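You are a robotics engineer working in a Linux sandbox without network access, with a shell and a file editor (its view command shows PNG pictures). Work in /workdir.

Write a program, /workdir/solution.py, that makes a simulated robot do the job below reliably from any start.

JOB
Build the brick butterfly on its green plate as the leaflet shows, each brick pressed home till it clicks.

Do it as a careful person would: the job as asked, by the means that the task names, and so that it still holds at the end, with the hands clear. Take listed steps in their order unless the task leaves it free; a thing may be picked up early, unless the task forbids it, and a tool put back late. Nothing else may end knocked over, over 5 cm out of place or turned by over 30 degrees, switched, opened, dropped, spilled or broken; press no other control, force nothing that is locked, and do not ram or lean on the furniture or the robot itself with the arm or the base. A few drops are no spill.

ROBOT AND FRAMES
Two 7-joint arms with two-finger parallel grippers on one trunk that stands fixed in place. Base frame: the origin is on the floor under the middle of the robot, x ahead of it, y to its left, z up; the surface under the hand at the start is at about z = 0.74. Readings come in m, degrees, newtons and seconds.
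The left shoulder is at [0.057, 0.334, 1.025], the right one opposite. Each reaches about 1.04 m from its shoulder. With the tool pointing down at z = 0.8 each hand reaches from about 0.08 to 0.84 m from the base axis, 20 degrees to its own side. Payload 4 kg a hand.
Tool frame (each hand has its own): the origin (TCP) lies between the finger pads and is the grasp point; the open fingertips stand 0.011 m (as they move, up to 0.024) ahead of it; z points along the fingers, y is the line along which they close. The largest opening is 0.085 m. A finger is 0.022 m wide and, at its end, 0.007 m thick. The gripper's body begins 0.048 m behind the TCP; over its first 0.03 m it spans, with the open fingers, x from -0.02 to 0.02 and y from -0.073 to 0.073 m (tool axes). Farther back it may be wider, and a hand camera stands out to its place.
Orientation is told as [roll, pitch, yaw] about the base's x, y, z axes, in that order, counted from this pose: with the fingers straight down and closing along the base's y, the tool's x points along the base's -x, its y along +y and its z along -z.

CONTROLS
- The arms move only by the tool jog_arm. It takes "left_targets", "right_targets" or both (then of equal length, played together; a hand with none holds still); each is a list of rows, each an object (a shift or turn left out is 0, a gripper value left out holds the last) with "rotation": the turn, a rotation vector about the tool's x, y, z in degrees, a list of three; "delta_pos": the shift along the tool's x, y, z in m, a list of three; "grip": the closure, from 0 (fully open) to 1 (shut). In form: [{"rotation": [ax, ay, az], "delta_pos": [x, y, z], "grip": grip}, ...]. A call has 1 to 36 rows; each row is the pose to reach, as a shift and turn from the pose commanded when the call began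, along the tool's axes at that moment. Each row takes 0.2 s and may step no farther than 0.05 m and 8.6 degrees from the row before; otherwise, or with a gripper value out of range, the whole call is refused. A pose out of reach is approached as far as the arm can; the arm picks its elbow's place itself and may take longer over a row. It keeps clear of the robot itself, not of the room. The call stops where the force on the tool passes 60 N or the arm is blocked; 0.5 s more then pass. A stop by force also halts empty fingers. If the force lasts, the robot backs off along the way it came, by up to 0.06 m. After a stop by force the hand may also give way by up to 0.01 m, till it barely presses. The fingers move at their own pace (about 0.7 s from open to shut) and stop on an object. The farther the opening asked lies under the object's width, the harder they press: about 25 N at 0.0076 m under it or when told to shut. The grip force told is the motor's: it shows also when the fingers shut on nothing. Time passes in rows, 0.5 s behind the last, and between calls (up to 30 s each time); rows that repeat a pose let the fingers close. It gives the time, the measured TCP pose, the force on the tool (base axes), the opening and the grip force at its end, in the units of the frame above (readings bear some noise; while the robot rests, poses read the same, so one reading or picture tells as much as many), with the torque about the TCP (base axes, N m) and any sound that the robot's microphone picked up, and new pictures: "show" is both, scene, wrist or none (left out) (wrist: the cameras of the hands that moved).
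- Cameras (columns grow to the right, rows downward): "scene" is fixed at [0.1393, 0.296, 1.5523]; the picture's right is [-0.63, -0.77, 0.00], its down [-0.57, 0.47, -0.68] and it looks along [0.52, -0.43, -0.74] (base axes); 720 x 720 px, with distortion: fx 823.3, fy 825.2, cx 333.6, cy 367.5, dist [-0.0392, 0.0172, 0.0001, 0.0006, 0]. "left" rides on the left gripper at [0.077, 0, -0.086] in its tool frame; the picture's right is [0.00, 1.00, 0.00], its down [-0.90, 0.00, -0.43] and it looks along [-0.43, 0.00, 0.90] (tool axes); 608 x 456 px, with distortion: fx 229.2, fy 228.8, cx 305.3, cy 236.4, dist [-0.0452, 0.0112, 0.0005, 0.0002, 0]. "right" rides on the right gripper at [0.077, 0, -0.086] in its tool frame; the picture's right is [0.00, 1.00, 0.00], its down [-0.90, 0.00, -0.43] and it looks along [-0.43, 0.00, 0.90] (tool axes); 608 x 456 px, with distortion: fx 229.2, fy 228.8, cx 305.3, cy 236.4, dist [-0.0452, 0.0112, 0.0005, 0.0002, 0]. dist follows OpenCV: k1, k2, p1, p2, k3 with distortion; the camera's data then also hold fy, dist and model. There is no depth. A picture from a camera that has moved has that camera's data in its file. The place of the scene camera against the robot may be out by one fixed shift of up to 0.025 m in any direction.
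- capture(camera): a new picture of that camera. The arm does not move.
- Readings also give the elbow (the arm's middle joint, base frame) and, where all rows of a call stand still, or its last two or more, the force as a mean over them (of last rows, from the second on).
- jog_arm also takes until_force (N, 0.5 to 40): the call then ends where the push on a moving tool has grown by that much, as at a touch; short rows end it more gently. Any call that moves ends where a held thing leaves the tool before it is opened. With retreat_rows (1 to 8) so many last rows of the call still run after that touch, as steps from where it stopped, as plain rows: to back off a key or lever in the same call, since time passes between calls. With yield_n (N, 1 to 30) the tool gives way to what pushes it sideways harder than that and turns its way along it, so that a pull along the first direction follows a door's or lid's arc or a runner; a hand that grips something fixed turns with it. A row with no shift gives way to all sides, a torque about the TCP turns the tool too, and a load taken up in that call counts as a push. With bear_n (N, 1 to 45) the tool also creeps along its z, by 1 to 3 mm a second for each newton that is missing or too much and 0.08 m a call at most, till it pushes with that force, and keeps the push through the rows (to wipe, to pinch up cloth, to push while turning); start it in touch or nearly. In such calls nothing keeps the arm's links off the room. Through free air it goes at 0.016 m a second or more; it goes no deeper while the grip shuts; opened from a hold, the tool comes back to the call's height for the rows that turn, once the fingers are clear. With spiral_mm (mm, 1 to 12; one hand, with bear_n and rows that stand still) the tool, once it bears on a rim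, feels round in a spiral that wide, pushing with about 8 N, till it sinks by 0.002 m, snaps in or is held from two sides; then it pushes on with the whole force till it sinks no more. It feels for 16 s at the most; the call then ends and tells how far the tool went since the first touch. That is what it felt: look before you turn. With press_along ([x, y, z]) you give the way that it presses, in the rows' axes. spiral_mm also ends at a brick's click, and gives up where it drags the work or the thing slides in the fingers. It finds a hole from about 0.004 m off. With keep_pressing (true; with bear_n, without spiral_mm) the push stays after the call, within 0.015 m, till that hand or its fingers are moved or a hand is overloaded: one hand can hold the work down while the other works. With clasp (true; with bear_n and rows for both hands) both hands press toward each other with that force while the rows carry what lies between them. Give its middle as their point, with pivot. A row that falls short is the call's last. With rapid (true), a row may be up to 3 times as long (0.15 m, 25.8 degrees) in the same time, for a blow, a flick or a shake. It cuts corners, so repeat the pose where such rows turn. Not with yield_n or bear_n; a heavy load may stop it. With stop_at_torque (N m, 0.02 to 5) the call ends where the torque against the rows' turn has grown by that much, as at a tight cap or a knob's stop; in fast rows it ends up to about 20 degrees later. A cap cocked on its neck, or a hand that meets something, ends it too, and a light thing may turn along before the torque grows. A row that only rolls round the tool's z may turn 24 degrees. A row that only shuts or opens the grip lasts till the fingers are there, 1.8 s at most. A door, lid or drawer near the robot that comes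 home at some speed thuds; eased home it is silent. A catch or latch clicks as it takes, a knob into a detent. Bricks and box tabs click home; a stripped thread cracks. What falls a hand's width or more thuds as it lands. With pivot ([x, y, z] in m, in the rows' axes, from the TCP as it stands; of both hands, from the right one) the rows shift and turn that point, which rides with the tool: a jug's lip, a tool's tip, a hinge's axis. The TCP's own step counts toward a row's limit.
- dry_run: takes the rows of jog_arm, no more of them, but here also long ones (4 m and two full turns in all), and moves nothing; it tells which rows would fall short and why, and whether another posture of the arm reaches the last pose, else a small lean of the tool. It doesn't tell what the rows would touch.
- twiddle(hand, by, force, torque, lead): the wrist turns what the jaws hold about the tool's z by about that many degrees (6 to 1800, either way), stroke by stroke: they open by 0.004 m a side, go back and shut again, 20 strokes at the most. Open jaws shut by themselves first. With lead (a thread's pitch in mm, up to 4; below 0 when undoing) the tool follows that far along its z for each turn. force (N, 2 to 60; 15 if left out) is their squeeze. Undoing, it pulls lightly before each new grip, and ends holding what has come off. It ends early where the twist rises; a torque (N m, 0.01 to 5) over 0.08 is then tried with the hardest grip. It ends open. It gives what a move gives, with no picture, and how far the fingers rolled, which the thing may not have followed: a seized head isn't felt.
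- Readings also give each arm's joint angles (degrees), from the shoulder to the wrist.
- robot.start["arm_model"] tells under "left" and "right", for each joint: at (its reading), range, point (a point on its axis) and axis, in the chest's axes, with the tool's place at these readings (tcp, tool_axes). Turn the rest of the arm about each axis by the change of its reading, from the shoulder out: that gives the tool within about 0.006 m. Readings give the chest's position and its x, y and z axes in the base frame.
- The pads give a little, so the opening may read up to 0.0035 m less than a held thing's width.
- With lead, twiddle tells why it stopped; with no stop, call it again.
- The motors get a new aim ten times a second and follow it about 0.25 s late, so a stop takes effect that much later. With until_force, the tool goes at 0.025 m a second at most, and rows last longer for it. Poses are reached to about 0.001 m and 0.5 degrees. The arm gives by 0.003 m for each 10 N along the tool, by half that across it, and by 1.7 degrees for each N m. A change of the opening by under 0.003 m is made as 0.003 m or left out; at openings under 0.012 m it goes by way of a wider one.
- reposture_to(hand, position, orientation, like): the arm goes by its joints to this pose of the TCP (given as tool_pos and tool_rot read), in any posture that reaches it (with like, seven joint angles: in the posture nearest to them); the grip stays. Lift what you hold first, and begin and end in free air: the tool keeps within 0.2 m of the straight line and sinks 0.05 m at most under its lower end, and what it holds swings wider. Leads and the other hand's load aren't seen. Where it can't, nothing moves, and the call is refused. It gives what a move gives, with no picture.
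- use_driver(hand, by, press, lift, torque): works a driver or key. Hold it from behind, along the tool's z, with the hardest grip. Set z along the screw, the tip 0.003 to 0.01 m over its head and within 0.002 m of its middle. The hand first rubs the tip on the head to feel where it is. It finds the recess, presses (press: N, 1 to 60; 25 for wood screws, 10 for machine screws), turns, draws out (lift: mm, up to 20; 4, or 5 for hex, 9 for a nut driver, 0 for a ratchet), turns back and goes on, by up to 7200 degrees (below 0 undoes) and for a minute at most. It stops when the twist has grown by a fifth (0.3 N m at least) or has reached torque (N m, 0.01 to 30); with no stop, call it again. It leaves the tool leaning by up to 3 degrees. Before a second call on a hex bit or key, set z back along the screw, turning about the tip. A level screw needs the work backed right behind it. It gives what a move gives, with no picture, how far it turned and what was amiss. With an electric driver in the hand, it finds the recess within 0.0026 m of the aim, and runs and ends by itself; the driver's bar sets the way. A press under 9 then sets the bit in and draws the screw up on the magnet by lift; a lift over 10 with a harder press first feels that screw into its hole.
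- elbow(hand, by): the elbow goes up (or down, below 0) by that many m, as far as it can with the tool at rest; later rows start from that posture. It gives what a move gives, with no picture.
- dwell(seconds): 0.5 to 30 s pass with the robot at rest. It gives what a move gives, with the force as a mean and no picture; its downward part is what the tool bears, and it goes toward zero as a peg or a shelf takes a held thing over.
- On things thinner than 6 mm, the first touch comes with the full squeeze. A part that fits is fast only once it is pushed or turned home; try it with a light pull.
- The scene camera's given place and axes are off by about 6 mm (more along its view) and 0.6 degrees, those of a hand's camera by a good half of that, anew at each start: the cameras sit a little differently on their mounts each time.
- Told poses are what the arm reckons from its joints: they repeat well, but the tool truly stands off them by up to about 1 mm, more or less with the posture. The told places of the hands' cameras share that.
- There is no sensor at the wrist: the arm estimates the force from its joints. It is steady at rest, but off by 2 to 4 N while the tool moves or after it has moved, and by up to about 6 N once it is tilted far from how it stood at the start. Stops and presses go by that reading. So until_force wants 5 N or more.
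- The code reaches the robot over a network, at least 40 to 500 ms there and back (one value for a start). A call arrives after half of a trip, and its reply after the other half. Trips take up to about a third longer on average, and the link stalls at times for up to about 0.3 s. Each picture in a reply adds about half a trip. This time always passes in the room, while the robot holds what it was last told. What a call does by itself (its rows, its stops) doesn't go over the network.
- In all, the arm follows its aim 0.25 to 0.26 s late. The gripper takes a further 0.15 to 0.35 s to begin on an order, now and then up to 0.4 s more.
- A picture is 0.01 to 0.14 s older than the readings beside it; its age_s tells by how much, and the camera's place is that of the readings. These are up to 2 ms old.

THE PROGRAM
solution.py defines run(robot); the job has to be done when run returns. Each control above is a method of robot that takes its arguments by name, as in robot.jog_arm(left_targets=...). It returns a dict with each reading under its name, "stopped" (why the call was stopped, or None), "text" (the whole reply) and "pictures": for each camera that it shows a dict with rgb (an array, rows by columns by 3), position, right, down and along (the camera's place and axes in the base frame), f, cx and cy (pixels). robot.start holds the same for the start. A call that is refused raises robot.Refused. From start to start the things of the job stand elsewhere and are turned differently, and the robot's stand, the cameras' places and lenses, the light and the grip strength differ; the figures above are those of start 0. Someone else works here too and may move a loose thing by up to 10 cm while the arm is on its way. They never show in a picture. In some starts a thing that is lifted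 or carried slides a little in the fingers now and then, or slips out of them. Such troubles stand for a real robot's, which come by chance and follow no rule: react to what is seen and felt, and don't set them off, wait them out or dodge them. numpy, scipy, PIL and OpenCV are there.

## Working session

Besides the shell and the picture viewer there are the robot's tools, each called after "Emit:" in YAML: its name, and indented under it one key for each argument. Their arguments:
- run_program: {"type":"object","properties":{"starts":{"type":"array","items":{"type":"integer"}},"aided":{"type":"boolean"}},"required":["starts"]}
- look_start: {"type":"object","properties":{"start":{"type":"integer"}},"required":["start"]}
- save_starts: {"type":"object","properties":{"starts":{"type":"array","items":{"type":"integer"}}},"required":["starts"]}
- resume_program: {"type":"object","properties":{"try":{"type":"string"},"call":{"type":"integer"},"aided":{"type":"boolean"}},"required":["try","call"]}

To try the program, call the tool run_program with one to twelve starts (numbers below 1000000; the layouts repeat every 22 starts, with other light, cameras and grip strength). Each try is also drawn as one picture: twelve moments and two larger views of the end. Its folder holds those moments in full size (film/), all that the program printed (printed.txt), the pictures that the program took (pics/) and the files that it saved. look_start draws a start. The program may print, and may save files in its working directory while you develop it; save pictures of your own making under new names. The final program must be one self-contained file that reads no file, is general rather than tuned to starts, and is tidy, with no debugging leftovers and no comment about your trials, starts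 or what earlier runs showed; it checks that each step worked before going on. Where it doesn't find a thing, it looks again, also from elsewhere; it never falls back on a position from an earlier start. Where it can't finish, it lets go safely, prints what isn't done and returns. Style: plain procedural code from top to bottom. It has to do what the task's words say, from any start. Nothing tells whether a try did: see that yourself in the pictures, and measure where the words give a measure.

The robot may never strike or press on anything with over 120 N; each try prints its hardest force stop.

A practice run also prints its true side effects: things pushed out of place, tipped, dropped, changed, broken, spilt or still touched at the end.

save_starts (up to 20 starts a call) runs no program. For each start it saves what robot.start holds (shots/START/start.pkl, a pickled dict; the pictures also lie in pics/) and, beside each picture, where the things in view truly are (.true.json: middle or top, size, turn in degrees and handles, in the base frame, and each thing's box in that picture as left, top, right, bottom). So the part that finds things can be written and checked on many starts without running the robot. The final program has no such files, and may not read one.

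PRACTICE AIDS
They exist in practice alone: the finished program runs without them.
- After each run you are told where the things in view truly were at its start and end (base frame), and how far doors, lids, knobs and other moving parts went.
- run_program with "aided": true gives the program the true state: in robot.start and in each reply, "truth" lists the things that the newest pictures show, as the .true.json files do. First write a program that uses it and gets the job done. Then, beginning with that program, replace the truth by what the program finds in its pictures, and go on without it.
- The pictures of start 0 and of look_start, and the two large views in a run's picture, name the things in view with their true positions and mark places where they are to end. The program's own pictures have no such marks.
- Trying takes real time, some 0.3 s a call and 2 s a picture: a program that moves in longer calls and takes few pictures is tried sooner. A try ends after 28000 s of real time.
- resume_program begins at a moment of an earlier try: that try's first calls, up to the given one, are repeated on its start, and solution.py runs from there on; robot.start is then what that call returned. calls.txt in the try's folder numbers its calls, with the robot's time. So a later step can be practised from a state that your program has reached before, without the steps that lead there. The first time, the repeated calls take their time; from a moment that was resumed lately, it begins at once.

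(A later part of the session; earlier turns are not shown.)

```bash
cd /workdir && cat dev/head.py dev/p1*.py dev/p4*.py
```

```text
"""Builds the brick butterfly of the leaflet on its green plate.

The hand cameras find the plate and the loose bricks. The hand that is nearer to the plate builds; the other one
brings over bricks that lie out of its reach. A brick counts as built in once it has clicked. Poses are 4 x 4
matrices, and all that is known about the scene is handed along in the namespace `s`.
"""
from functools import lru_cache
from types import SimpleNamespace

import cv2
import numpy as np
from numpy.linalg import inv, norm
from scipy import ndimage
from scipy.optimize import least_squares
from scipy.spatial import ConvexHull, cKDTree
from scipy.spatial.transform import Rotation
from scipy.stats import theilslopes

# Bricks, in metres. A brick's frame lies in the middle of its underside; a slope falls toward its +x.
PITCH, GAP = 0.016, 0.00025
BODY, PLATE, LIP = 0.0192, 0.0064, 0.0064
STUD_HEIGHT, STUD_RADIUS, HOLE_RADIUS, TUBE_RADIUS = 0.004, 0.0046, 0.0029, 0.0066
STUDS = {"plate": (10, 10), "2x3": (3, 2), "2x2": (2, 2), "slope": (2, 2), "round": (1, 1)}
SYMMETRY = {"plate": 90, "2x3": 180, "2x2": 90, "slope": 360, "round": 20}

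# The leaflet: step, colour, kind, column and row of the middle as seen from above, layer, turn,
# and the grip that leaves room for the fingers (closing along the brick's x or y, along y high up, or on its studs).
LEAFLET = [
    (2, "black", "2x3", 4.5, 3.0, 0, 0, "y"),
    (2, "black", "2x3", 4.5, 6.0, 0, 0, "y"),
    (3, "purple", "2x3", 2.0, 3.5, 0, 90, "y"),
    (3, "purple", "2x3", 7.0, 3.5, 0, 90, "y"),
    (4, "orange", "2x2", 2.5, 6.5, 0, 90, "y"),
    (4, "orange", "2x2", 6.5, 6.5, 0, 90, "y"),
    (5, "purple", "2x3", 1.0, 1.5, 0, 90, "x"),
    (5, "purple", "2x3", 8.0, 1.5, 0, 90, "x"),
    (6, "orange", "slope", 2.5, 6.5, 1, 90, "y"),
    (6, "orange", "slope", 6.5, 6.5, 1, -90, "y"),
    (7, "pink", "2x2", 1.5, 2.5, 1, 0, "y"),
    (7, "pink", "2x2", 7.5, 2.5, 1, 0, "y"),
    (8, "black", "slope", 4.5, 6.5, 1, 180, "studs"),
    (8, "yellow", "2x2", 4.5, 4.5, 1, 0, "y"),
    (9, "black", "2x2", 4.5, 2.5, 1, 0, "high"),
    (10, "white", "round", 1.0, 2.0, 2, 0, "y"),
    (10, "white", "round", 8.0, 2.0, 2, 0, "y"),
    (11, "black", "slope", 4.5, 2.5, 2, 180, "y"),
    (12, "red", "round", 4.0, 2.0, 3, 90, "y"),
    (12, "red", "round", 5.0, 2.0, 3, 90, "y"),
]

# Pushes in newtons with which a brick is pressed, one after the other, till it clicks.
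PUSHES = {"2x3": (2, 18, 24, 30, 36), "2x2": (2, 12, 18, 24, 30), "slope": (2, 12, 18, 24, 30), "round": (1, 5, 9, 13)}

# Offsets in millimetres at which a brick is tried, one after the other.
SEARCH = [(0, 0), (0, 0), (0.6, 0), (-0.6, 0), (0, 0.6), (0, -0.6), (0.8, 0.8), (-0.8, -0.8), (0.8, -0.8), (-0.8, 0.8)]

# Rounds of the search for a fallen brick's pose: guesses kept, variations tried of each, and leeway in cells.
NARROWING = [(400, 16, 9), (300, 16, 7), (200, 16, 7), (120, 20, 5), (80, 24, 5),
             (50, 30, 3), (30, 30, 3), (20, 40, 3), (8, 1, 3)]

# Robot and room.
TABLE = 0.74  # the table's height till it has been touched
FULL_OPENING = 0.085
FINGER_HALF_WIDTH = 0.011
REACH = 0.70  # from the shoulder to the wrist
WRIST = 0.31  # from the wrist to the TCP
CAMERA = np.array([0.077, 0, -0.086])  # in the tool frame
GIVE = 0.00063  # how far the arm gives for each newton of a downward push

# Pixel labels, the colour balance that makes wood look alike in any light, and the cell sizes of rectified pictures.
LABELS = ["hidden", "wood", "grey", "edge", "black", "white", "green", "purple", "pink", "red", "orange", "yellow"]
HIDDEN, WOOD, GREY, EDGE, BLACK, WHITE, GREEN, PURPLE, PINK, RED, ORANGE, YELLOW = range(len(LABELS))
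WOOD_TINT = np.array([0.15, 0, -0.19])
CELL, FINE = 0.002, 0.0006
DICE = np.random.default_rng(0)


class Stuck(Exception):
    """The job can't be carried on."""
# ---- Poses ----

def frame(p=(0, 0, 0), R=np.eye(3)):
    T = np.eye(4)
    T[:3, :3], T[:3, 3] = R, p
    return T


def turn(axis, degrees):
    return frame(R=Rotation.from_euler(axis, degrees, degrees=True).as_matrix())


def flat(x, y, z, yaw=0.0):
    return frame((x, y, z)) @ turn("z", yaw)


def nudge(v):
    return frame(v[:3], Rotation.from_rotvec(v[3:]).as_matrix())


def six(T):
    return np.r_[T[:3, 3], Rotation.from_matrix(T[:3, :3]).as_rotvec()]


def apply(T, points):
    return points @ T[:3, :3].T + T[:3, 3]


def raised(T, dz):
    return frame((0, 0, dz)) @ T


def yaw_of(T):
    return np.degrees(np.arctan2(T[1, 0], T[0, 0]))


def nearest(angle, to, period=360):
    return angle + period * round((to - angle) / period)


def hand_pose(x, y, z, heading, lean=0.0):
    """Tool pose with its camera toward `heading` and its fingers leaning that way from straight down."""
    return flat(x, y, z, heading) @ turn("x", 180) @ turn("y", lean)
# ---- Moving the hands ----

def tool(s, hand):
    R = Rotation.from_euler("xyz", s.reading[hand + "_tool_rot"], degrees=True).as_matrix()
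    return frame(s.reading[hand + "_tool_pos"], R @ np.diag([-1.0, 1.0, -1.0]))


def bearing(s, hand, p):
    d = p[:2] - s.shoulder[hand][:2]
    return np.degrees(np.arctan2(d[1], d[0]))


def radius(s, hand, p):
    return norm(p[..., :2] - s.shoulder[hand][:2], axis=-1)


def heading_of(T):
    return np.degrees(np.arctan2(T[0, 1], -T[1, 1]))


def reachable(s, hand, T):
    return norm(T[:3, 3] - WRIST * T[:3, 2] - s.shoulder[hand]) < REACH + 0.005


def path(s, hand, goals, step):
    """Poses one row apart through the goals; the wrist turns the way that keeps it off its stop."""
    poses, A = [], s.aim[hand]
    ha = nearest(heading_of(A), bearing(s, hand, A[:3, 3]) + s.wrist_sign[hand] * s.reading[hand + "_joint angles"][6])
    for B in goals:
        hb = nearest(heading_of(B), bearing(s, hand, B[:3, 3]))
        ta, tb = (frame(R=(turn("z", -h) @ T)[:3, :3]) for h, T in ((ha, A), (hb, B)))
        tilt, shift = six(inv(ta) @ tb), B[:3, 3] - A[:3, 3]
        angle = np.hypot(hb - ha, np.degrees(norm(tilt)))
        n = max(1, int(np.ceil(max(norm(shift) / step, angle / 8))))
        for k in np.arange(1, n + 1) / n:
            poses.append(flat(*(A[:3, 3] + k * shift), ha + k * (hb - ha)) @ ta @ nudge(k * tilt))
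        A, ha = B, hb
    return poses


def listen(s, reply):
    """Keep count of the bricks that are home: each clicks as it seats, and pops if it comes loose again."""
    sounds = reply.get("heard") or ""
    s.clicks += sounds.count("click") - sounds.count("pop")


def move(s, hand, *goals, step=0.04, rest=1, opening=None, **options):
    """Move through the goals. Returns whether the hand got there without being stopped or falling short."""
    poses = path(s, hand, goals, step)
    poses += [poses[-1] if poses else s.aim[hand]] * rest
    while poses:
        back = inv(s.aim[hand])
        steps = [six(back @ T) for T in poses[:36]]
        count = next((k for k, v in enumerate(steps) if norm(v[3:]) > 2.9), len(steps))
        rows = [{"delta_pos": v[:3].tolist(), "rotation": np.degrees(v[3:]).tolist()} for v in steps[:count]]
        if opening is not None:
            rows[0]["grip"] = float(np.clip(1 - opening / FULL_OPENING, 0, 1))
        s.aim[hand], poses = poses[count - 1], poses[count:]
        s.reading = s.robot.jog_arm(**{hand + "_targets": rows}, **options)
        listen(s, s.reading)
        note(s, hand)  #dbg
        off = six(inv(s.aim[hand]) @ tool(s, hand))
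        in_air = bool(goals) and not options
        if s.reading["stopped"] or in_air and (norm(off[:3]) > 0.002 or norm(off[3:]) > 0.02):
            s.aim[hand] = tool(s, hand)
            return False
        if in_air:
            s.aim[hand] = s.aim[hand] @ nudge(0.2 * off)
    return True


def sink(s, hand, z, past=0.0, force=7, step=0.005):
    """Lower the hand to the height z or so far past it, or till it meets something. Returns its height above z."""
    move(s, hand, raised(s.aim[hand], z - past - s.aim[hand][2, 3]), step=step, until_force=force)
    return tool(s, hand)[2, 3] - z


def lift(s, hand, dz, step=0.01):
    move(s, hand, raised(s.aim[hand], dz), step=step)


def set_fingers(s, hand, opening):
    move(s, hand, opening=opening, rest=2)
    return s.reading[hand + "_width"]


def drawn_in(s, hand, T):
    """The nearest place to T where the hand may turn any way."""
    p, shoulder = T[:3, 3].copy(), s.shoulder[hand]
    p[:2] = shoulder[:2] + (p - shoulder)[:2] * min(1, REACH / radius(s, hand, p))
    p[1] = np.clip(p[1], -0.55, 0.55)
    return frame(p, T[:3, :3])


def safe_height(s, points, T):
    """The lowest height at which the hand and its load pass safely over the points near a pose."""
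    away, hang = norm(points[:, :2] - T[:2, 3], axis=1) - 0.15 * norm(T[:2, 2]), 0.032
    if s.held is None or s.lost is not None:
        top = points[away < 0.08, 2].max(initial=s.table + BODY + STUD_HEIGHT) + 0.03 * (s.lost is not None)
    else:
        top = (points[:, 2] - 0.03 * (away > 0.055))[away < 0.09].max(initial=s.table - 0.004)
    if s.held is not None:
        hang = max(hang, T[2, 3] - apply(T @ s.held.T, hull_points(s.held.brick.kind))[:, 2].min())
    return top + hang + 0.018


def route_to(s, hand, goal, step):
    """A way to the goal over all that stands on the table. A load stays low, so that it can't fall far."""
    stops = [s.aim[hand], *path(s, hand, [drawn_in(s, hand, s.aim[hand]), drawn_in(s, hand, goal), goal], step)]
    points, places = standing(s), np.array([T[:3, 3] for T in stops])
    heights = np.array([safe_height(s, points, T) for T in stops])
    if s.held is None:
        heights = np.maximum(heights.max(), places[:, 2])
    else:
        heights[[0, -1]] = np.maximum(heights, places[:, 2])[[0, -1]]
        heights = (heights - (norm(places[:, None, :2] - places[:, :2], axis=-1) - 0.02).clip(0)).max(1)
    return [raised(T, z - T[2, 3]) for T, z in zip(stops, heights)] + [goal]


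def unwind(s, hand):
    """Bring the arm back to its usual posture, high above the table."""
    home = parking_pose(s, hand)
    lift(s, hand, home[2, 3] - s.aim[hand][2, 3], step=0.03)
    say("UNWIND", hand, s.reading[hand + "_joint angles"])  #dbg
    try:
        s.reading = s.robot.reposture_to(hand=hand, position=home[:3, 3].tolist(), orientation=[0, 0, 180],
                                         like=[*s.robot.start[hand + "_joint angles"][:6], 0])
        note(s, hand)  #dbg
        listen(s, s.reading)
        s.aim[hand] = tool(s, hand) if s.reading["stopped"] else home
    except s.robot.Refused as refusal:
        print(f"The {hand} arm keeps its posture: {refusal}")


def travel(s, hand, goal, opening=None):
    """Go to a pose, after the other hand has made room. Gives up if the hand loses its load."""
    if s.working not in (None, hand):
        park(s, s.working)
    s.working, step = hand, 0.04 if s.held is None else 0.022
    for attempt in range(3):
        arrived = move(s, hand, *route_to(s, hand, goal, 0.95 * step), step=step, opening=opening, rest=2)
        flipped = s.reading[hand + "_joint angles"][5] < -30 and goal[2, 2] < -0.85
        if arrived and not flipped:
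            return True
        if s.held is not None and not holding(s, s.held):
            break
        if flipped or attempt == 1:
            unwind(s, hand)
    return False


def parking_pose(s, hand):
    x, y, _ = s.shoulder[hand]
    return hand_pose(x + 0.36, 1.35 * y, s.table + 0.26, 0)


def park(s, hand):
    s.working = None
    travel(s, hand, parking_pose(s, hand))
    s.working = None


def look(s, hand):
    reply = s.robot.capture(camera=hand)
    listen(s, reply)
    picture = reply["pictures"][hand]
    view = make_view(s, hand, picture)
    keep(s, hand, view, picture, reply)  #dbg
    return view


def leaned(s, hand, point, heading, ahead, leans=(0, 15, 25, 35, 45)):
    """The most upright pose within reach that has the point so far ahead of the TCP, or None."""
    poses = (hand_pose(*point, heading, lean) @ frame((0, 0, -ahead)) for lean in leans)
    return next((T for T in poses if reachable(s, hand, T)), None)
```

```bash
cd /workdir && cat dev/p5*.py dev/p6*.py
```

```text
# ---- Finding things from above ----

def patches(mask, bridge=1):
    numbers, count = ndimage.label(ndimage.binary_dilation(mask, iterations=bridge))
    numbers[~mask] = 0
    return [np.nonzero(numbers == k + 1) for k in range(count)]


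def filled(mask):
    hull = cv2.convexHull(cv2.findNonZero(np.uint8(mask)))
    return cv2.fillConvexPoly(np.zeros(mask.shape, np.uint8), hull, 1) > 0


def map_table(s, views):
    """Find the table's front edge, the leaflet, and roughly the plate, in a plan pieced together from the pictures."""
    grid = floor_grid(np.arange(0.4, 1.06, CELL), np.arange(-0.85, 0.6, CELL), s.table + PLATE)
    layers = np.array([label_at(view, grid) for view in views])
    slant = np.array([norm(grid[..., :2] - view.T[:2, 3], axis=-1) for view in views])
    labels = np.take_along_axis(layers, (slant + (layers == HIDDEN)).argmin(0)[None], 0)[0]
    middle = labels[:, np.abs(grid[0, :, 1]) < 0.3]
    s.front = grid[np.argmax((middle == WOOD).sum(1) > 0.4 * middle.shape[1]), 0, 0]
    printed = (labels == GREEN) & (grid[..., 0] > 0.9) & (np.abs(grid[..., 1]) < 0.45)
    sheet = np.zeros_like(printed)
    for cells in patches(labels > GREY, 2) if printed.any() else []:
        x, y = grid[cells][:, :2].T
        if len(x) > 30 and x.max() > 0.98 and x.min() > 0.75 and abs(y.mean() - np.median(grid[printed][:, 1])) < 0.36:
            sheet[cells] = True
    if sheet.any():
        columns = sheet.any(0)
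        slope, offset = theilslopes(grid[sheet.argmax(0)[columns], 0, 0], grid[0, columns, 1], method="joint")[:2]
        sheet = filled(sheet & (grid[..., 0] > slope * grid[..., 1] + offset - 0.006))
    s.sheet = grid[sheet][:, :2]
    green = patches((labels == GREEN) & ~sheet & (grid[..., 0] > s.front), 2)
    square = [cells for cells in green if 0.008 < len(cells[0]) * CELL ** 2 < 0.032]
    s.dbg_labels = labels  #dbg
    return grid[max(square, key=lambda cells: len(cells[0]))].mean(0)[:2] if square else None


def colour_patches(s, view, colour, extent):
    """Brick-sized patches of a colour below the camera, as points at half a brick's height. Dark seams don't count."""
    span = np.arange(-extent, extent, CELL)
    grid = floor_grid(view.T[0, 3] + span, view.T[1, 3] + span, s.table + 0.012)
    least, most = (0.5e-4, 7e-4) if colour in (RED, WHITE) else (2.5e-4, 50e-4)
    mask = ndimage.binary_opening(label_at(view, grid) == colour, np.ones((2, 2)))
    sized = [grid[cells] for cells in patches(mask) if least < len(cells[0]) * CELL ** 2 < most]
    return [points for points in sized if colour != BLACK or min(cv2.minAreaRect(np.float32(points[:, :2]))[1]) > 0.013]


def middle_of(points):
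    return (points.min(0) + points.max(0)) / 2


def find_bricks(s, views):
    """Loose bricks on the table, each from the picture that shows it most nearly from above.
    The longer a brick has been missed, the farther out the pictures are searched."""
    found, bricks, extent = [], [], 0.27 + 0.03 * s.searches
    taken = cKDTree(np.vstack([s.sheet, footprint("plate", s.plate)]))
    for view in views:
        for colour in (BLACK, WHITE, PURPLE, PINK, RED, ORANGE, YELLOW):
            for points in colour_patches(s, view, colour, extent + 0.03):
                middle = middle_of(points)
                slant = norm(middle[:2] - view.T[:2, 3])
                ring = label_at(view, middle + circle(norm(points - middle, axis=1).max() + 0.01, 40))
                if (slant < extent and s.front + 0.005 < middle[0] < 1.0 and np.mean(ring == WOOD) > 0.35
                        and taken.query(middle[:2])[0] > 0.008):
                    small = len(points) * CELL ** 2 < (1.5e-4 if colour in (RED, WHITE) else 7e-4)
                    deceptive = {WHITE: 1, BLACK: 0.1, YELLOW: 0.1}.get(colour, 0)
                    found.append((slant + 0.3 * small + 0.3 * np.mean(ring == HIDDEN) + deceptive, colour, points))
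    for _, colour, points in sorted(found, key=lambda item: item[0]):
        at = middle_of(points)[:2]
        if all(norm(other.cells - at, axis=1).min() > 0.012 and norm(points[:, :2] - other.at, axis=1).min() > 0.006
               for other in bricks):
            bricks.append(SimpleNamespace(colour=colour, kind=None, T=None, at=at, cells=points[:, :2],
                                          top=s.table + BODY + STUD_HEIGHT))
    return bricks


def footprint(kind, T):
    """Points spread over the ground that a part covers."""
    a, b = (np.linspace(-1, 1, 4 * n + 1) * (n * PITCH / 2 - GAP) for n in STUDS[kind])
    return apply(T, floor_grid(a, b, 0).reshape(-1, 3))[:, :2]
# ---- Measuring the plate and the upright bricks ----

def model_parts(s):
    return [("plate", np.eye(4))] + [(place.kind, place.T) for place in s.built]


def model_height(s):
    return max(T[2, 3] + hull_points(kind)[:, 2].max() for kind, T in model_parts(s))


def covered_by(s, view, places, margin):
    """Mask of the pixels in and so near to these bricks of the model."""
    mask = np.zeros(view.labels.shape, bool)
    for place in places:
        mask |= outline(view, apply(s.plate @ place.T, hull_points(place.kind)))
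    return ndimage.binary_dilation(mask, iterations=margin)


def misfits(s, view, T, others=()):
    """How many cells of the plate, and of a ring around it, show another colour than the model has there."""
    cells = floor_grid(*[(np.arange(12) - 5.5) * PITCH] * 2, 0).reshape(-1, 1, 3)
    spots = (cells + circle(0.004, 4)).reshape(-1, 3)
    wanted = np.where(np.abs(spots).max(1) < 5 * PITCH, GREEN, WOOD)
    spots[wanted == GREEN, 2] = PLATE
    for place in s.built:
        local = apply(inv(place.T), spots)[:, :2]
        inside = np.all(np.abs(local) < np.array(STUDS[place.kind]) * PITCH / 2, axis=1)
        drop = local[inside, 0].clip(0) * (BODY - LIP) / PITCH * (place.kind == "slope")
        wanted[inside], spots[inside, 2] = place.colour, place.T[2, 3] + BODY - drop
    points = apply(T, spots)
    seen = unobstructed(view, points, [(kind, T @ local) for kind, local in model_parts(s)] + list(others))
    labels = label_at(view, points)
    wrong = np.where(wanted == WOOD, labels == GREEN,
                     (labels != wanted) & ((labels >= GREEN) | (labels == WOOD) & (wanted == GREEN)))
    excused = (wanted == ORANGE) & (labels == YELLOW) | (labels == (s.lost.colour if s.lost else HIDDEN))
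    return int(np.sum((wrong & seen & ~excused).reshape(-1, 4).all(1)))


def track_plate(s, view, T, others=()):
    """The plate's pose in a picture, from a guess that is within a few millimetres; None if it isn't there."""
    parts = model_parts(s)
    model = visible_edges(view, parts, T, others)
    if len(model[0]) < 100:
        return None
    few = [column[::max(1, len(column) // 250)] for column in model]
    if view.calibrated:
        guesses = [T @ turn("z", yaw) for yaw in (-3, -1.5, 0, 1.5, 3)]
        sigma = (0.005, 0.005, 0.0005, 0.003, 0.003, 0.05)
    else:
        guesses = [frame(k * (T - view.T)[:3, 3]) @ T for k in np.arange(-0.06, 0.061, 0.015)]
        sigma = (0.01, 0.01, 0.01, 0.02, 0.02, 0.05)
    span = np.arange(-0.006, 0.0061, 0.0012)
    T = best_of(view, few, [guess @ frame((x, y, 0)) for guess in guesses for x in span for y in span])
    T, share = fit([(view, visible_edges(view, parts, T, others))], T, sigma)
    wrong = misfits(s, view, T, others)
    say("  plate", show(T), "share %.2f" % share, "wrong", wrong)  #dbg
    mark(view, visible_edges(view, parts, T, others), T)  #dbg
    return T if share > 0.45 and wrong <= 4 else None


def level(s, T):
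    return flat(T[0, 3], T[1, 3], s.table, yaw_of(T))


def find_plate(s, view, near, yaw, others=()):
    """The plate's pose from its green outline; of its four turns, the one that suits the bricks on it and `yaw`."""
    span, side = np.arange(-0.22, 0.22, 0.001), 10 * PITCH
    grid = floor_grid(near[0] + span, near[1] + span, s.table + PLATE)
    green = ndimage.binary_opening(label_at(view, grid) == GREEN)
    pieces = [np.float32(grid[cells][:, :2]) for cells in patches(green, 2) if len(cells[0]) > 40]
    pieces.sort(key=len, reverse=True)
    for points in pieces[:3]:
        for piece in pieces:
            if max(cv2.minAreaRect(np.vstack([points, piece]))[1]) < 1.08 * side:
                points = np.vstack([points, piece])
        centre, size, angle = cv2.minAreaRect(points)
        if min(size) < 0.6 * side:
            continue
        xs, ys = ([0] if length > 0.95 * side else np.array([-0.5, 0.5]) * (side - length) for length in size)
        poses = [flat(*centre, s.table, angle) @ flat(x, y, 0, nearest(angle, yaw, 90) - angle + more)
                 for more in (0, 90, -90, 180) for x in xs for y in ys]
        for guess in sorted(poses, key=lambda T: misfits(s, view, T, others))[:len(xs) * len(ys)]:
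            T = track_plate(s, view, guess, others)
            if T is not None:
                return T
    return None


def overview(s, near, yaw):
    """Look down on the plate, from more than one place if need be, and note where it lies."""
    hand = s.builder
    for back, side, height in ((0.085, 0, 0.13), (0.1, 0.04, 0.2), (0.12, -0.06, 0.24)):
        travel(s, hand, drawn_in(s, hand, hand_pose(near[0] - back, near[1] + side, s.table + height, 0, 25)))
        view = look(s, hand)
        T = find_plate(s, view, near, yaw)
        if T is not None:
            s.plate = level(s, T)
            return view
    return None


def survey(s):
    """Look the whole table over from above, and note the plate and the loose bricks."""
    views, near, far = [], (0.5, 20), (0.68, 30)
    sway = 0.03 * (s.surveys % 3 - 1) * (s.surveys > 0)
    s.surveys += 1
    tours = {"left": [(near, 0.08), (far, 0.08), (far, 0.3), (near, 0.3)],
             "right": [(near, -0.34), (near, -0.52), (far, -0.52), (far, -0.34), (far, -0.13), (near, -0.13)]}
    for hand, stops in tours.items():
        for (x, lean), y in stops:
            travel(s, hand, hand_pose(x, y + sway, s.table + 0.22, 0, lean), opening=FULL_OPENING)
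            views.append(look(s, hand))
    centre = map_table(s, views)
    if centre is None:
        return False
    s.builder = s.builder or min(s.shoulder, key=lambda hand: radius(s, hand, centre))
    if overview(s, centre, 0 if s.plate is None else yaw_of(s.plate)) is None:
        return False
    for view in views:
        view.labels[covered_by(s, view, s.built, 4 if view.calibrated else 12)] = HIDDEN
    s.loose = find_bricks(s, views)
    s.span = min([b.at[1] for b in s.loose] + [s.span[0]]), max([b.at[1] for b in s.loose] + [s.span[1]])
    say("survey", len(s.loose), "front", s.front, *["%s %d,%d" % (LABELS[b.colour], *b.at * 1000) for b in s.loose])  #dbg
    return True


def stud_contrast(view, tops):
    """How clearly a stud's rim shows at each of these points."""
    rims = [tops[..., None, :] + circle(size, 12) for size in (0.0018, (STUD_RADIUS + HOLE_RADIUS) / 2, 0.0055)]
    hole, rim, beside = (sample(view.image, project(view, points)).mean(-1) for points in rims)
    brighter = np.clip(rim - hole, -30, 30) + np.clip(rim - beside, -30, 30)
    return brighter.mean(-1) / 2 * (label_at(view, tops) != HIDDEN)


def colour_worth(view, colour):
    """For each pixel, how much it speaks for a brick of that colour."""
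    worth = np.full(len(LABELS), -1, np.float32)
    worth[[HIDDEN, GREY, EDGE, BLACK, WHITE]] = 0, 0.2, 0.1, 0, 0.3
    worth[YELLOW] = 0.5 if colour == ORANGE else -1
    worth[colour] = 1
    return worth[view.labels]


def rough_matches(view, colour, kind, at):
    """For each turn of a brick, the pose near that point which best suits the colour and the studs in the picture."""
    span, middle = np.arange(-0.04, 0.0401, 0.001), at + (0, 0, BODY / 2)
    studs = stud_contrast(view, at + floor_grid(span, span, BODY + STUD_HEIGHT))
    studs = np.minimum(studs / max(0.8 * studs.max(), 2), 1) - 0.3
    shifts = floor_grid(span[22:-22], span[22:-22], 0).reshape(-1, 3)
    per_metre = (project(view, middle + np.eye(3)[:2] * 1e-3) - project(view, middle)) / 1e-3
    margin, matches = 400, []
    picture = np.pad(colour_worth(view, colour), margin)
    du, dv = np.round(shifts[:, :2] @ per_metre).astype(int).T
    for yaw in [0] if kind == "round" else np.arange(0, SYMMETRY[kind], 5):
        uv = project(view, apply(flat(*at, yaw), hull_points(kind))).clip(-100, np.array(view.labels.shape[::-1]) + 100)
        (u, v), (w, h) = uv.min(0).astype(int) + margin, np.ptp(uv, axis=0).astype(int) + 2
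        hull = cv2.convexHull(np.int32((uv + margin - (u, v)) * 16))
        stencil = cv2.fillConvexPoly(np.zeros((h, w), np.float32), hull, 1, cv2.LINE_8, 4)
        window = picture[v + dv.min():v + h + dv.max(), u + du.min():u + w + du.max()]
        cover = cv2.matchTemplate(window, stencil, cv2.TM_CCORR)[dv - dv.min(), du - du.min()]
        cover = cover / abs(np.linalg.det(per_metre))
        tops = (shifts[:, None] + apply(turn("z", yaw), stud_tops(kind)))[..., :2]
        score = cover / 4e-4 + ndimage.map_coordinates(studs, (tops.T - span[0]) / 0.001, order=1).sum(0)
        k = score.argmax()
        matches.append(SimpleNamespace(score=score[k], cover=cover[k], T=flat(*at + shifts[k], yaw)))
    return matches


def identify(s, view, colour, at):
    """The likeliest kind and pose of an upright brick of that colour at about that place, or None."""
    readings = []
    for kind in sorted({place.kind for place in s.places if place.colour == colour}):
        matches, part = rough_matches(view, colour, kind, np.r_[at, s.table]), [(kind, np.eye(4))]
        first = max(range(len(matches)), key=lambda k: matches[k].score)
        for k in range(first, first + len(matches), 18):
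            match = max((matches[j % len(matches)] for j in range(k - 3, k + 4)), key=lambda match: match.score)
            model = visible_edges(view, part, match.T)
            if len(model[0]) < 10:
                continue
            span = np.arange(-0.002, 0.0021, 0.001)
            T = best_of(view, model, [match.T @ flat(x, y, 0, yaw) for x in span for y in span for yaw in (0, -4, 4)])
            sigma = (0.005, 0.005, 0.001, 0.004, 0.004, 1e-4 if kind == "round" else 0.2)
            T, share = fit([(view, visible_edges(view, part, T))], T, sigma)
            readings.append(SimpleNamespace(kind=kind, T=T, cover=match.cover, share=share,
                                            studs=stud_contrast(view, apply(T, stud_tops(kind)))))
    if not readings:
        return None
    clear = max(max(r.studs.mean() for r in readings), 2)
    for r in readings:
        r.score = np.sum(np.minimum(r.studs / clear, 1) - 0.4) + 4 * r.share + r.cover / 4e-4
        if r.kind == "slope":
            r.score -= stud_contrast(view, apply(r.T, stud_tops("2x2")[2:])).min().clip(0) / clear
    best = max(readings, key=lambda r: r.score)
    say("  identify", LABELS[colour], *["| %s %s sc %.1f cov %.1f sh %.2f st %s" % (r.kind, show(r.T)[[0, 1, 2, 5]].round(1), r.score, r.cover * 1e4, r.share, r.studs.round().astype(int)) for r in sorted(readings, key=lambda r: -r.score)[:2]])  #dbg
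    mark(view, visible_edges(view, [(best.kind, np.eye(4))], best.T), best.T)  #dbg
    cover = best.cover / (np.prod(STUDS[best.kind]) * PITCH ** 2)
    best.sure = best.share > (0.7 if cover > 0.4 else 0.8)
    return best if best.share > 0.55 and cover > -0.3 and best.studs.min() > 1.5 else None


def as_before(brick, seen):
    """Whether a new sight of a brick agrees with what was known of it."""
    return (brick.T is not None and seen.kind == brick.kind and norm((seen.T - brick.T)[:3, 3]) < 0.002
            and abs(nearest(yaw_of(seen.T) - yaw_of(brick.T), 0, SYMMETRY[seen.kind])) < 11)


def strike_doubles(s, brick, within):
    """Strike off what is only another sight of this brick."""
    s.loose = [b for b in s.loose if b is brick or b.colour != brick.colour or norm(b.at - brick.at) > within]


def note_brick(s, brick, kind, T):
    brick.tipped = T[2, 2] < np.cos(np.radians(5)) or T[2, 3] > s.table + 0.003
    brick.kind, brick.T = kind, T if brick.tipped else level(s, T)
    layers = np.linspace(0, BODY + STUD_HEIGHT, 6 if brick.tipped else 1)
    brick.cells = np.vstack([footprint(kind, brick.T @ frame((0, 0, z))) for z in layers])
    brick.at, brick.top = brick.cells.mean(0), apply(brick.T, hull_points(kind))[:, 2].max()
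    strike_doubles(s, brick, 0.01)


def inspect(s, hand, brick, heading):
    """Look at a loose brick from close by, and note its kind and pose. Returns whether it is there."""
    pose = leaned(s, hand, (*brick.at, s.table + 0.012), heading, 0.065)
    if pose is None or not travel(s, hand, pose @ frame((-0.02, 0, 0)), opening=FULL_OPENING):
        return False
    seen = identify(s, look(s, hand), brick.colour, brick.at)
    if seen is None or not (seen.sure or as_before(brick, seen)):
        return False
    note_brick(s, brick, seen.kind, seen.T)
    return True


def calibrate(s, hand):
    """Find how a hand's camera really sits on its mount. The building hand looks at the plate from several sides;
    the other one compares what it sees with what the building hand saw."""
    ahead, sights = bearing(s, hand, s.plate[:3, 3]), []
    if hand == s.builder:
        stands = [(-0.02, 0.03, 0.11, 90), (-0.06, -0.03, 0.1, 0), (-0.02, 0.03, 0.09, 0), (-0.02, -0.03, 0.11, -90)]
        poses = [drawn_in(s, hand, flat(*s.plate[:3, 3], ahead) @ hand_pose(*stand)) for stand in stands]
    else:
        poses = [leaned(s, hand, s.plate[:3, 3], ahead, away, (25, 35, 45, 55)) for away in (0.14, 0.18, 0.22, 0.26)]
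        poses = [T for T in poses if T is not None][:1]
    for pose in poses:
        travel(s, hand, pose, opening=FULL_OPENING)
        view = look(s, hand)
        T = find_plate(s, view, s.plate[:2, 3], yaw_of(s.plate))
        if T is None:
            return False
        sights.append((view.T, inv(view.T) @ T))
    free = hand == s.builder

    def errors(x):
        plate = inv(s.plate @ flat(x[6], x[7], 0, x[8])) if free else inv(s.plate)
        misses = [six(plate @ camera @ nudge(x[:6]) @ seen) * np.repeat([1000, 200], 3) for camera, seen in sights]
        return np.r_[np.ravel(misses), x[:3] * 50, x[3:6] * 30]

    x = least_squares(errors, np.zeros(9), x_scale=[0.001] * 8 + [1]).x
    say("calibration", hand, x[:3] * 1000, np.degrees(x[3:6]), "worst", np.abs(errors(x)).max())  #dbg
    if np.abs(errors(x)).max() > 1.5:
        return False
    s.mount[hand], s.plate = nudge(x[:6]), s.plate @ flat(x[6], x[7], 0, x[8])
    s.calibrated.append(hand)
    return True
```

```bash
cd /workdir && cat dev/p7*.py
```

```text
# ---- Free room, and bricks that have fallen ----

def standing(s, without=None):
    """Points on top of the loose bricks and of the model."""
    tops = [(brick.cells, brick.top) for brick in s.loose if brick is not without]
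    if s.plate is not None:
        tops += [(footprint(kind, s.plate @ T), s.table + T[2, 3] + hull_points(kind)[:, 2].max())
                 for kind, T in model_parts(s)]
    return np.vstack([np.zeros((0, 3))] + [np.c_[points, np.full(len(points), z)] for points, z in tops])


def obstacles(s, without=None):
    """Points on top of all that stands on the table, and along the limits of the room that is known to be free."""
    sheet = s.sheet[::7]
    tops = [(sheet + (height * np.tan(np.radians(30)), 0), height + 0.01) for height in (0, 0.03, 0.06, 0.1, 0.15)]
    tops += [(np.c_[np.arange(0.4, 1, 0.01), np.full(60, y)], 0.3) for y in (s.span[0] - 0.1, s.span[1] + 0.1)]
    limits = [np.c_[points, np.full(len(points), s.table + height)] for points, height in tops]
    return np.vstack([standing(s, without), *limits])


def clearance(s, points, G, opening):
    """The gap between the points and all that the hand sweeps on its way straight down to G."""
    body = [(x, y, z) for x in (-0.042, 0.042) for y in (-0.06, 0.06) for z in (-0.08, -0.25)]
    camera = [(x, y, z) for x in (0, 0.105) for y in (-0.035, 0.035) for z in (-0.07, -0.13)]
    solids = [apply(G, np.array(solid)) for solid in finger_solids(opening) + [body, camera]]
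    near = points[norm(points[:, :2] - G[:2, 3], axis=1) < 0.25]
    gap = min(0.01, np.vstack(solids[2:])[:, 2].min() - s.table)
    for solid in solids:
        planes = ConvexHull(np.vstack([solid, solid + (0, 0, 0.4)])).equations
        gap = min(gap, (near @ planes[:, :3].T + planes[:, 3]).max(1).min(initial=1))
    return gap


def look_around(s, hand, point, height):
    """Pictures of a point from four sides, as far as the arm reaches, with the camera at least so high above it."""
    views, points, base = [], obstacles(s), flat(*point, bearing(s, hand, point))
    for x, y in ((0.45, 0), (0, 0.5), (-0.5, 0), (0, -0.5)):
        poses = (base @ hand_pose((x - back) * z, y * z, z, 0, lean) @ frame(-CAMERA)
                 for back in (0, 0.25, 0.5) for z in height + np.array([0, 0.025, 0.05, 0.08])
                 for lean in (0, 15, 25, 35, 45) if -5 < lean + np.degrees(np.arctan(x - back)) < 40)
        pose = next((T for T in poses if reachable(s, hand, T) and clearance(s, points, T, FULL_OPENING) > 0.009), None)
        if pose is not None and travel(s, hand, pose, opening=FULL_OPENING):
            views.append(look(s, hand))
    return views


def unexplained(s, view, colour):
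    """For each pixel, how much it speaks for a brick of that colour that isn't part of the model."""
    worth = colour_worth(view, colour)
    alike = covered_by(s, view, [place for place in s.built if place.colour == colour], 2)
    worth[covered_by(s, view, s.built, 2) & (view.labels != colour)] *= 0.25
    worth[alike & (worth > 0)] = 0
    return worth


def doubts(s, at):
    """How often a brick has been looked for or reached for in vain at about that place."""
    return (norm(np.reshape(s.doubts, (-1, 2)) - np.asarray(at)[..., None, :2], axis=-1) < 0.015).sum(-1)


def likeliest_spot(s, views, worths, size, centre, span):
    """The point near the centre where all the pictures show a patch of that size, and how clearly they do."""
    steps = np.arange(-span, span, 0.003)
    top = model_height(s) if norm(centre[:2] - s.plate[:2, 3]) < 0.13 else 0
    points = np.vstack([floor_grid(centre[0] + steps, centre[1] + steps, s.table + z).reshape(-1, 3)
                        for z in np.arange(0.007, top + 0.028, 0.003)])
    score = 0
    for view, worth in zip(views, worths):
        blurred = cv2.GaussianBlur(worth, (0, 0), 0.25 * size * view.focal[0] / norm(centre - view.T[:3, 3]))
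        score += ndimage.map_coordinates(blurred, project(view, points).T[::-1], order=1) / len(views)
    best = np.argmax(score - (0.2 * doubts(s, points) if span > 0.05 else 0))
    return points[best], score[best]


@lru_cache(None)
def surface(kind):
    """Points spread over a brick's faces and studs, and for each its normal times its area in square centimetres."""
    hull, tiles = ConvexHull(corners(kind)), []
    for (a, b, c), plane in zip(hull.points[hull.simplices], hull.equations):
        area = norm(np.cross(b - a, c - a)) / 2e-4
        n = int(np.ceil(np.sqrt(area / 0.7)))
        tiles += [(a + ((i + k / 3) * (b - a) + (j + k / 3) * (c - a)) / n, plane[:3] * area / n ** 2)
                  for k in (1, 2) for i in range(n) for j in range(n + 1 - k - i)]
    tiles += [(top + 0.002 * side - (0, 0, 0.0015), 0.4 * side) for top in stud_tops(kind) for side in circle(1, 4)]
    return [np.array(column) for column in zip(*tiles)]


def close_up(s, view, worth, centre):
    """What a picture shows on a small square at the centre that faces the camera: how much each cell speaks for
    the brick, and how clear an edge of the brick is there, in each of eight directions."""
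    ray = centre - view.T[:3, 3]
    T = frame(view.T[:3, 3], Rotation.align_vectors([ray], [view.T[:3, 2]])[0].as_matrix() @ view.T[:3, :3])
    steps = np.arange(-80, 80) * FINE
    points = apply(T, floor_grid(steps, steps, norm(ray)))
    nearer = (T[:3, 3] + 0.92 * (points - T[:3, 3])).reshape(-1, 3)
    seen = unobstructed(view, nearer, [(kind, s.plate @ local) for kind, local in model_parts(s)]).reshape(160, 160)
    uv = project(view, points)
    worth = ndimage.map_coordinates(worth, uv.T[::-1], order=1).T * seen
    picture = np.log(sample(view.image, uv).clip(0) + 25)
    dx, dy = np.gradient(picture - cv2.GaussianBlur(picture, (0, 0), 3), axis=(0, 1))
    steep = np.sqrt((dx ** 2 + dy ** 2).mean(-1))
    angle = np.arctan2(2 * (dx * dy).sum(-1), (dx ** 2 - dy ** 2).sum(-1)) / 2
    clear = np.tanh(steep / 0.04) * ndimage.maximum_filter(worth + 0.5, 5).clip(0, 1)
    lines = np.array([clear * np.sin(angle - k * np.pi / 8) ** 4 for k in range(8)])
    return SimpleNamespace(T=T, scale=norm(ray) / FINE, worth=worth, lines=lines, seen=seen)


def agreement(close_ups, kind, R, p):
    """For many poses at once, how well a brick's faces and edges agree with the pictures."""
    (points, areas), (marks, along, normals, rim) = surface(kind), edges(kind)
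    lengths = 133 * norm(marks[:, 3] - marks[:, 0], axis=1)
    marks, along, total = marks.mean(1), along.mean(1), 0
    for shot in close_ups:
        turned, shifted = shot.T[:3, :3].T @ R, apply(inv(shot.T), p)[:, :, None]
        toward = -np.einsum("nij,ni->nj", turned, shifted[..., 0] / norm(shifted, axis=1))

        def cells(local):
            c = turned @ local.T + shifted
            return (np.clip(c[:, k] / c[:, 2] * shot.scale + 80.5, 0, 159).astype(int) for k in (0, 1))

        total += (shot.worth[tuple(cells(points))] * (toward @ areas.T).clip(0)).sum(1)
        first, second = toward @ normals[:, 0].T, toward @ normals[:, 1].T
        shown = np.where(rim, first > 0.2, np.where(first * second < 0, 1, 0.4 * (first > 0)))
        u, v = np.moveaxis(turned[:, :2] @ along.T, 1, 0)
        way = np.round(np.arctan2(v, u) * 8 / np.pi).astype(int) % 8
        total += (shot.spread[(way, *cells(marks))] * shown * np.hypot(u, v)) @ lengths
    return total / len(close_ups)


def lying_poses(s, close_ups, kind, spot):
    """The few ways in which a brick near that spot may best lie, found by refining many guesses side by side."""
    middle = middle_of(hull_points(kind))
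    R = Rotation.from_quat(DICE.normal(size=(12000, 4))).as_matrix()
    p = spot + DICE.normal(size=(len(R), 3)) * 0.005
    for keep, tries, blur in NARROWING:
        for shot in close_ups:
            lines = ndimage.maximum_filter(shot.lines, (1, blur, blur))
            lines = ndimage.gaussian_filter(lines, (0, blur / 3, blur / 3))
            shot.spread = (lines - 0.15 - 0.5 * lines.mean(0)) * shot.seen
        p[:, 2] = np.maximum(p[:, 2], s.table - 0.001 - (R[:, 2] @ (hull_points(kind) - middle).T).min(1))
        scores = agreement(close_ups, kind, R, p - R @ middle)
        order = np.argsort(-scores)
        bins = np.round(np.c_[R[order, :, 2], R[order, :, 0] * (kind != "round")] * 2.5)
        best = order[np.sort(np.unique(bins, axis=0, return_index=True)[1])[:keep]]
        steps = DICE.normal(size=(len(best), tries, 6)) * blur * (np.arange(tries) > 0)[:, None]
        turns = Rotation.from_rotvec(0.022 * steps[..., 3:].reshape(-1, 3)).as_matrix()
        R = (R[best, None] @ turns.reshape(-1, tries, 3, 3)).reshape(-1, 3, 3)
        p = (p[best, None] + 0.0003 * steps[..., :3]).reshape(-1, 3)
    return [frame(centre, axes) @ frame(-middle) for centre, axes in zip(p, R)]


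def make_out(s, views, colour, kinds, near):
    """The kind and pose of a brick that lies any way up near that point, or None."""
    worths, readings = [unexplained(s, view, colour) for view in views], []
    others = [(kind, s.plate @ T) for kind, T in model_parts(s)]
    spot, clear = likeliest_spot(s, views, worths, 0.018 if kinds == ["round"] else 0.03, near, 0.024)
    close_ups = [close_up(s, view, worth, spot) for view, worth in zip(views, worths)]
    for kind in kinds if clear > 0.1 else []:
        for T in lying_poses(s, close_ups, kind, spot):
            for _ in range(3):
                sights = [(view, visible_edges(view, [(kind, np.eye(4))], T, others)) for view in views]
                T, share = fit(sights, T, np.repeat([0.002, 0.1], 3))
            score = agreement(close_ups, kind, T[None, :3, :3], T[None, :3, 3])[0] * (1 + share)
            readings.append(SimpleNamespace(kind=kind, T=T, share=share, score=score))
    readings.sort(key=lambda reading: -reading.score)
    say("  make out", LABELS[colour], *["| %s %s up %s sc %.1f sh %.2f" % (r.kind, (apply(r.T, np.array([0, 0, 0.0116])) * 1000).round(), r.T[:3, 2], r.score, r.share) for r in readings[:2]])  #dbg
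    global READINGS; READINGS = readings  #dbg
    if not readings or readings[0].share < 0.5:
        return None
    [mark(view, visible_edges(view, [(readings[0].kind, np.eye(4))], readings[0].T, others), readings[0].T) for view in views]  #dbg
    return readings[0]


def study(s, hand, brick):
    """Look at a loose brick from all sides, and note its kind and how it lies. Returns whether it is there."""
    near = np.r_[brick.at, brick.top - 0.012]
    kinds = sorted({brick.kind or place.kind for place in s.places[len(s.built):] if place.colour == brick.colour})
    views = look_around(s, hand, near, 0.135)
    say("  study", LABELS[brick.colour], kinds, near * 1000, len(views))  #dbg
    seen = make_out(s, views, brick.colour, kinds, near) if len(views) > 1 else None
    if seen is not None:
        note_brick(s, brick, seen.kind, seen.T)
    return seen is not None


def search_plate(s):
    """Look for the lost brick on the plate and the model. If it lies there, it is listed with the loose ones."""
    brick, centre = s.lost, s.plate[:3, 3]
    views = look_around(s, s.builder, centre, model_height(s) + 0.16)
    worths = [unexplained(s, view, brick.colour) for view in views]
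    for _ in range(2 if views else 0):
        spot, clear = likeliest_spot(s, views, worths, 0.018 if brick.kind == "round" else 0.03, centre, 0.115)
        say("  search plate", spot * 1000, "%.2f" % clear)  #dbg
        if clear < 0.25 or np.abs(apply(inv(s.plate), spot)[:2]).max() > 5 * PITCH + 0.025:
            break
        brick.at, brick.top = spot[:2], spot[2] + 0.012
        if study(s, s.builder, brick):
            strike_doubles(s, brick, 0.025)
            s.loose.append(brick)
            return
        s.doubts += [spot[:2]] * 3
    s.lost = None
```

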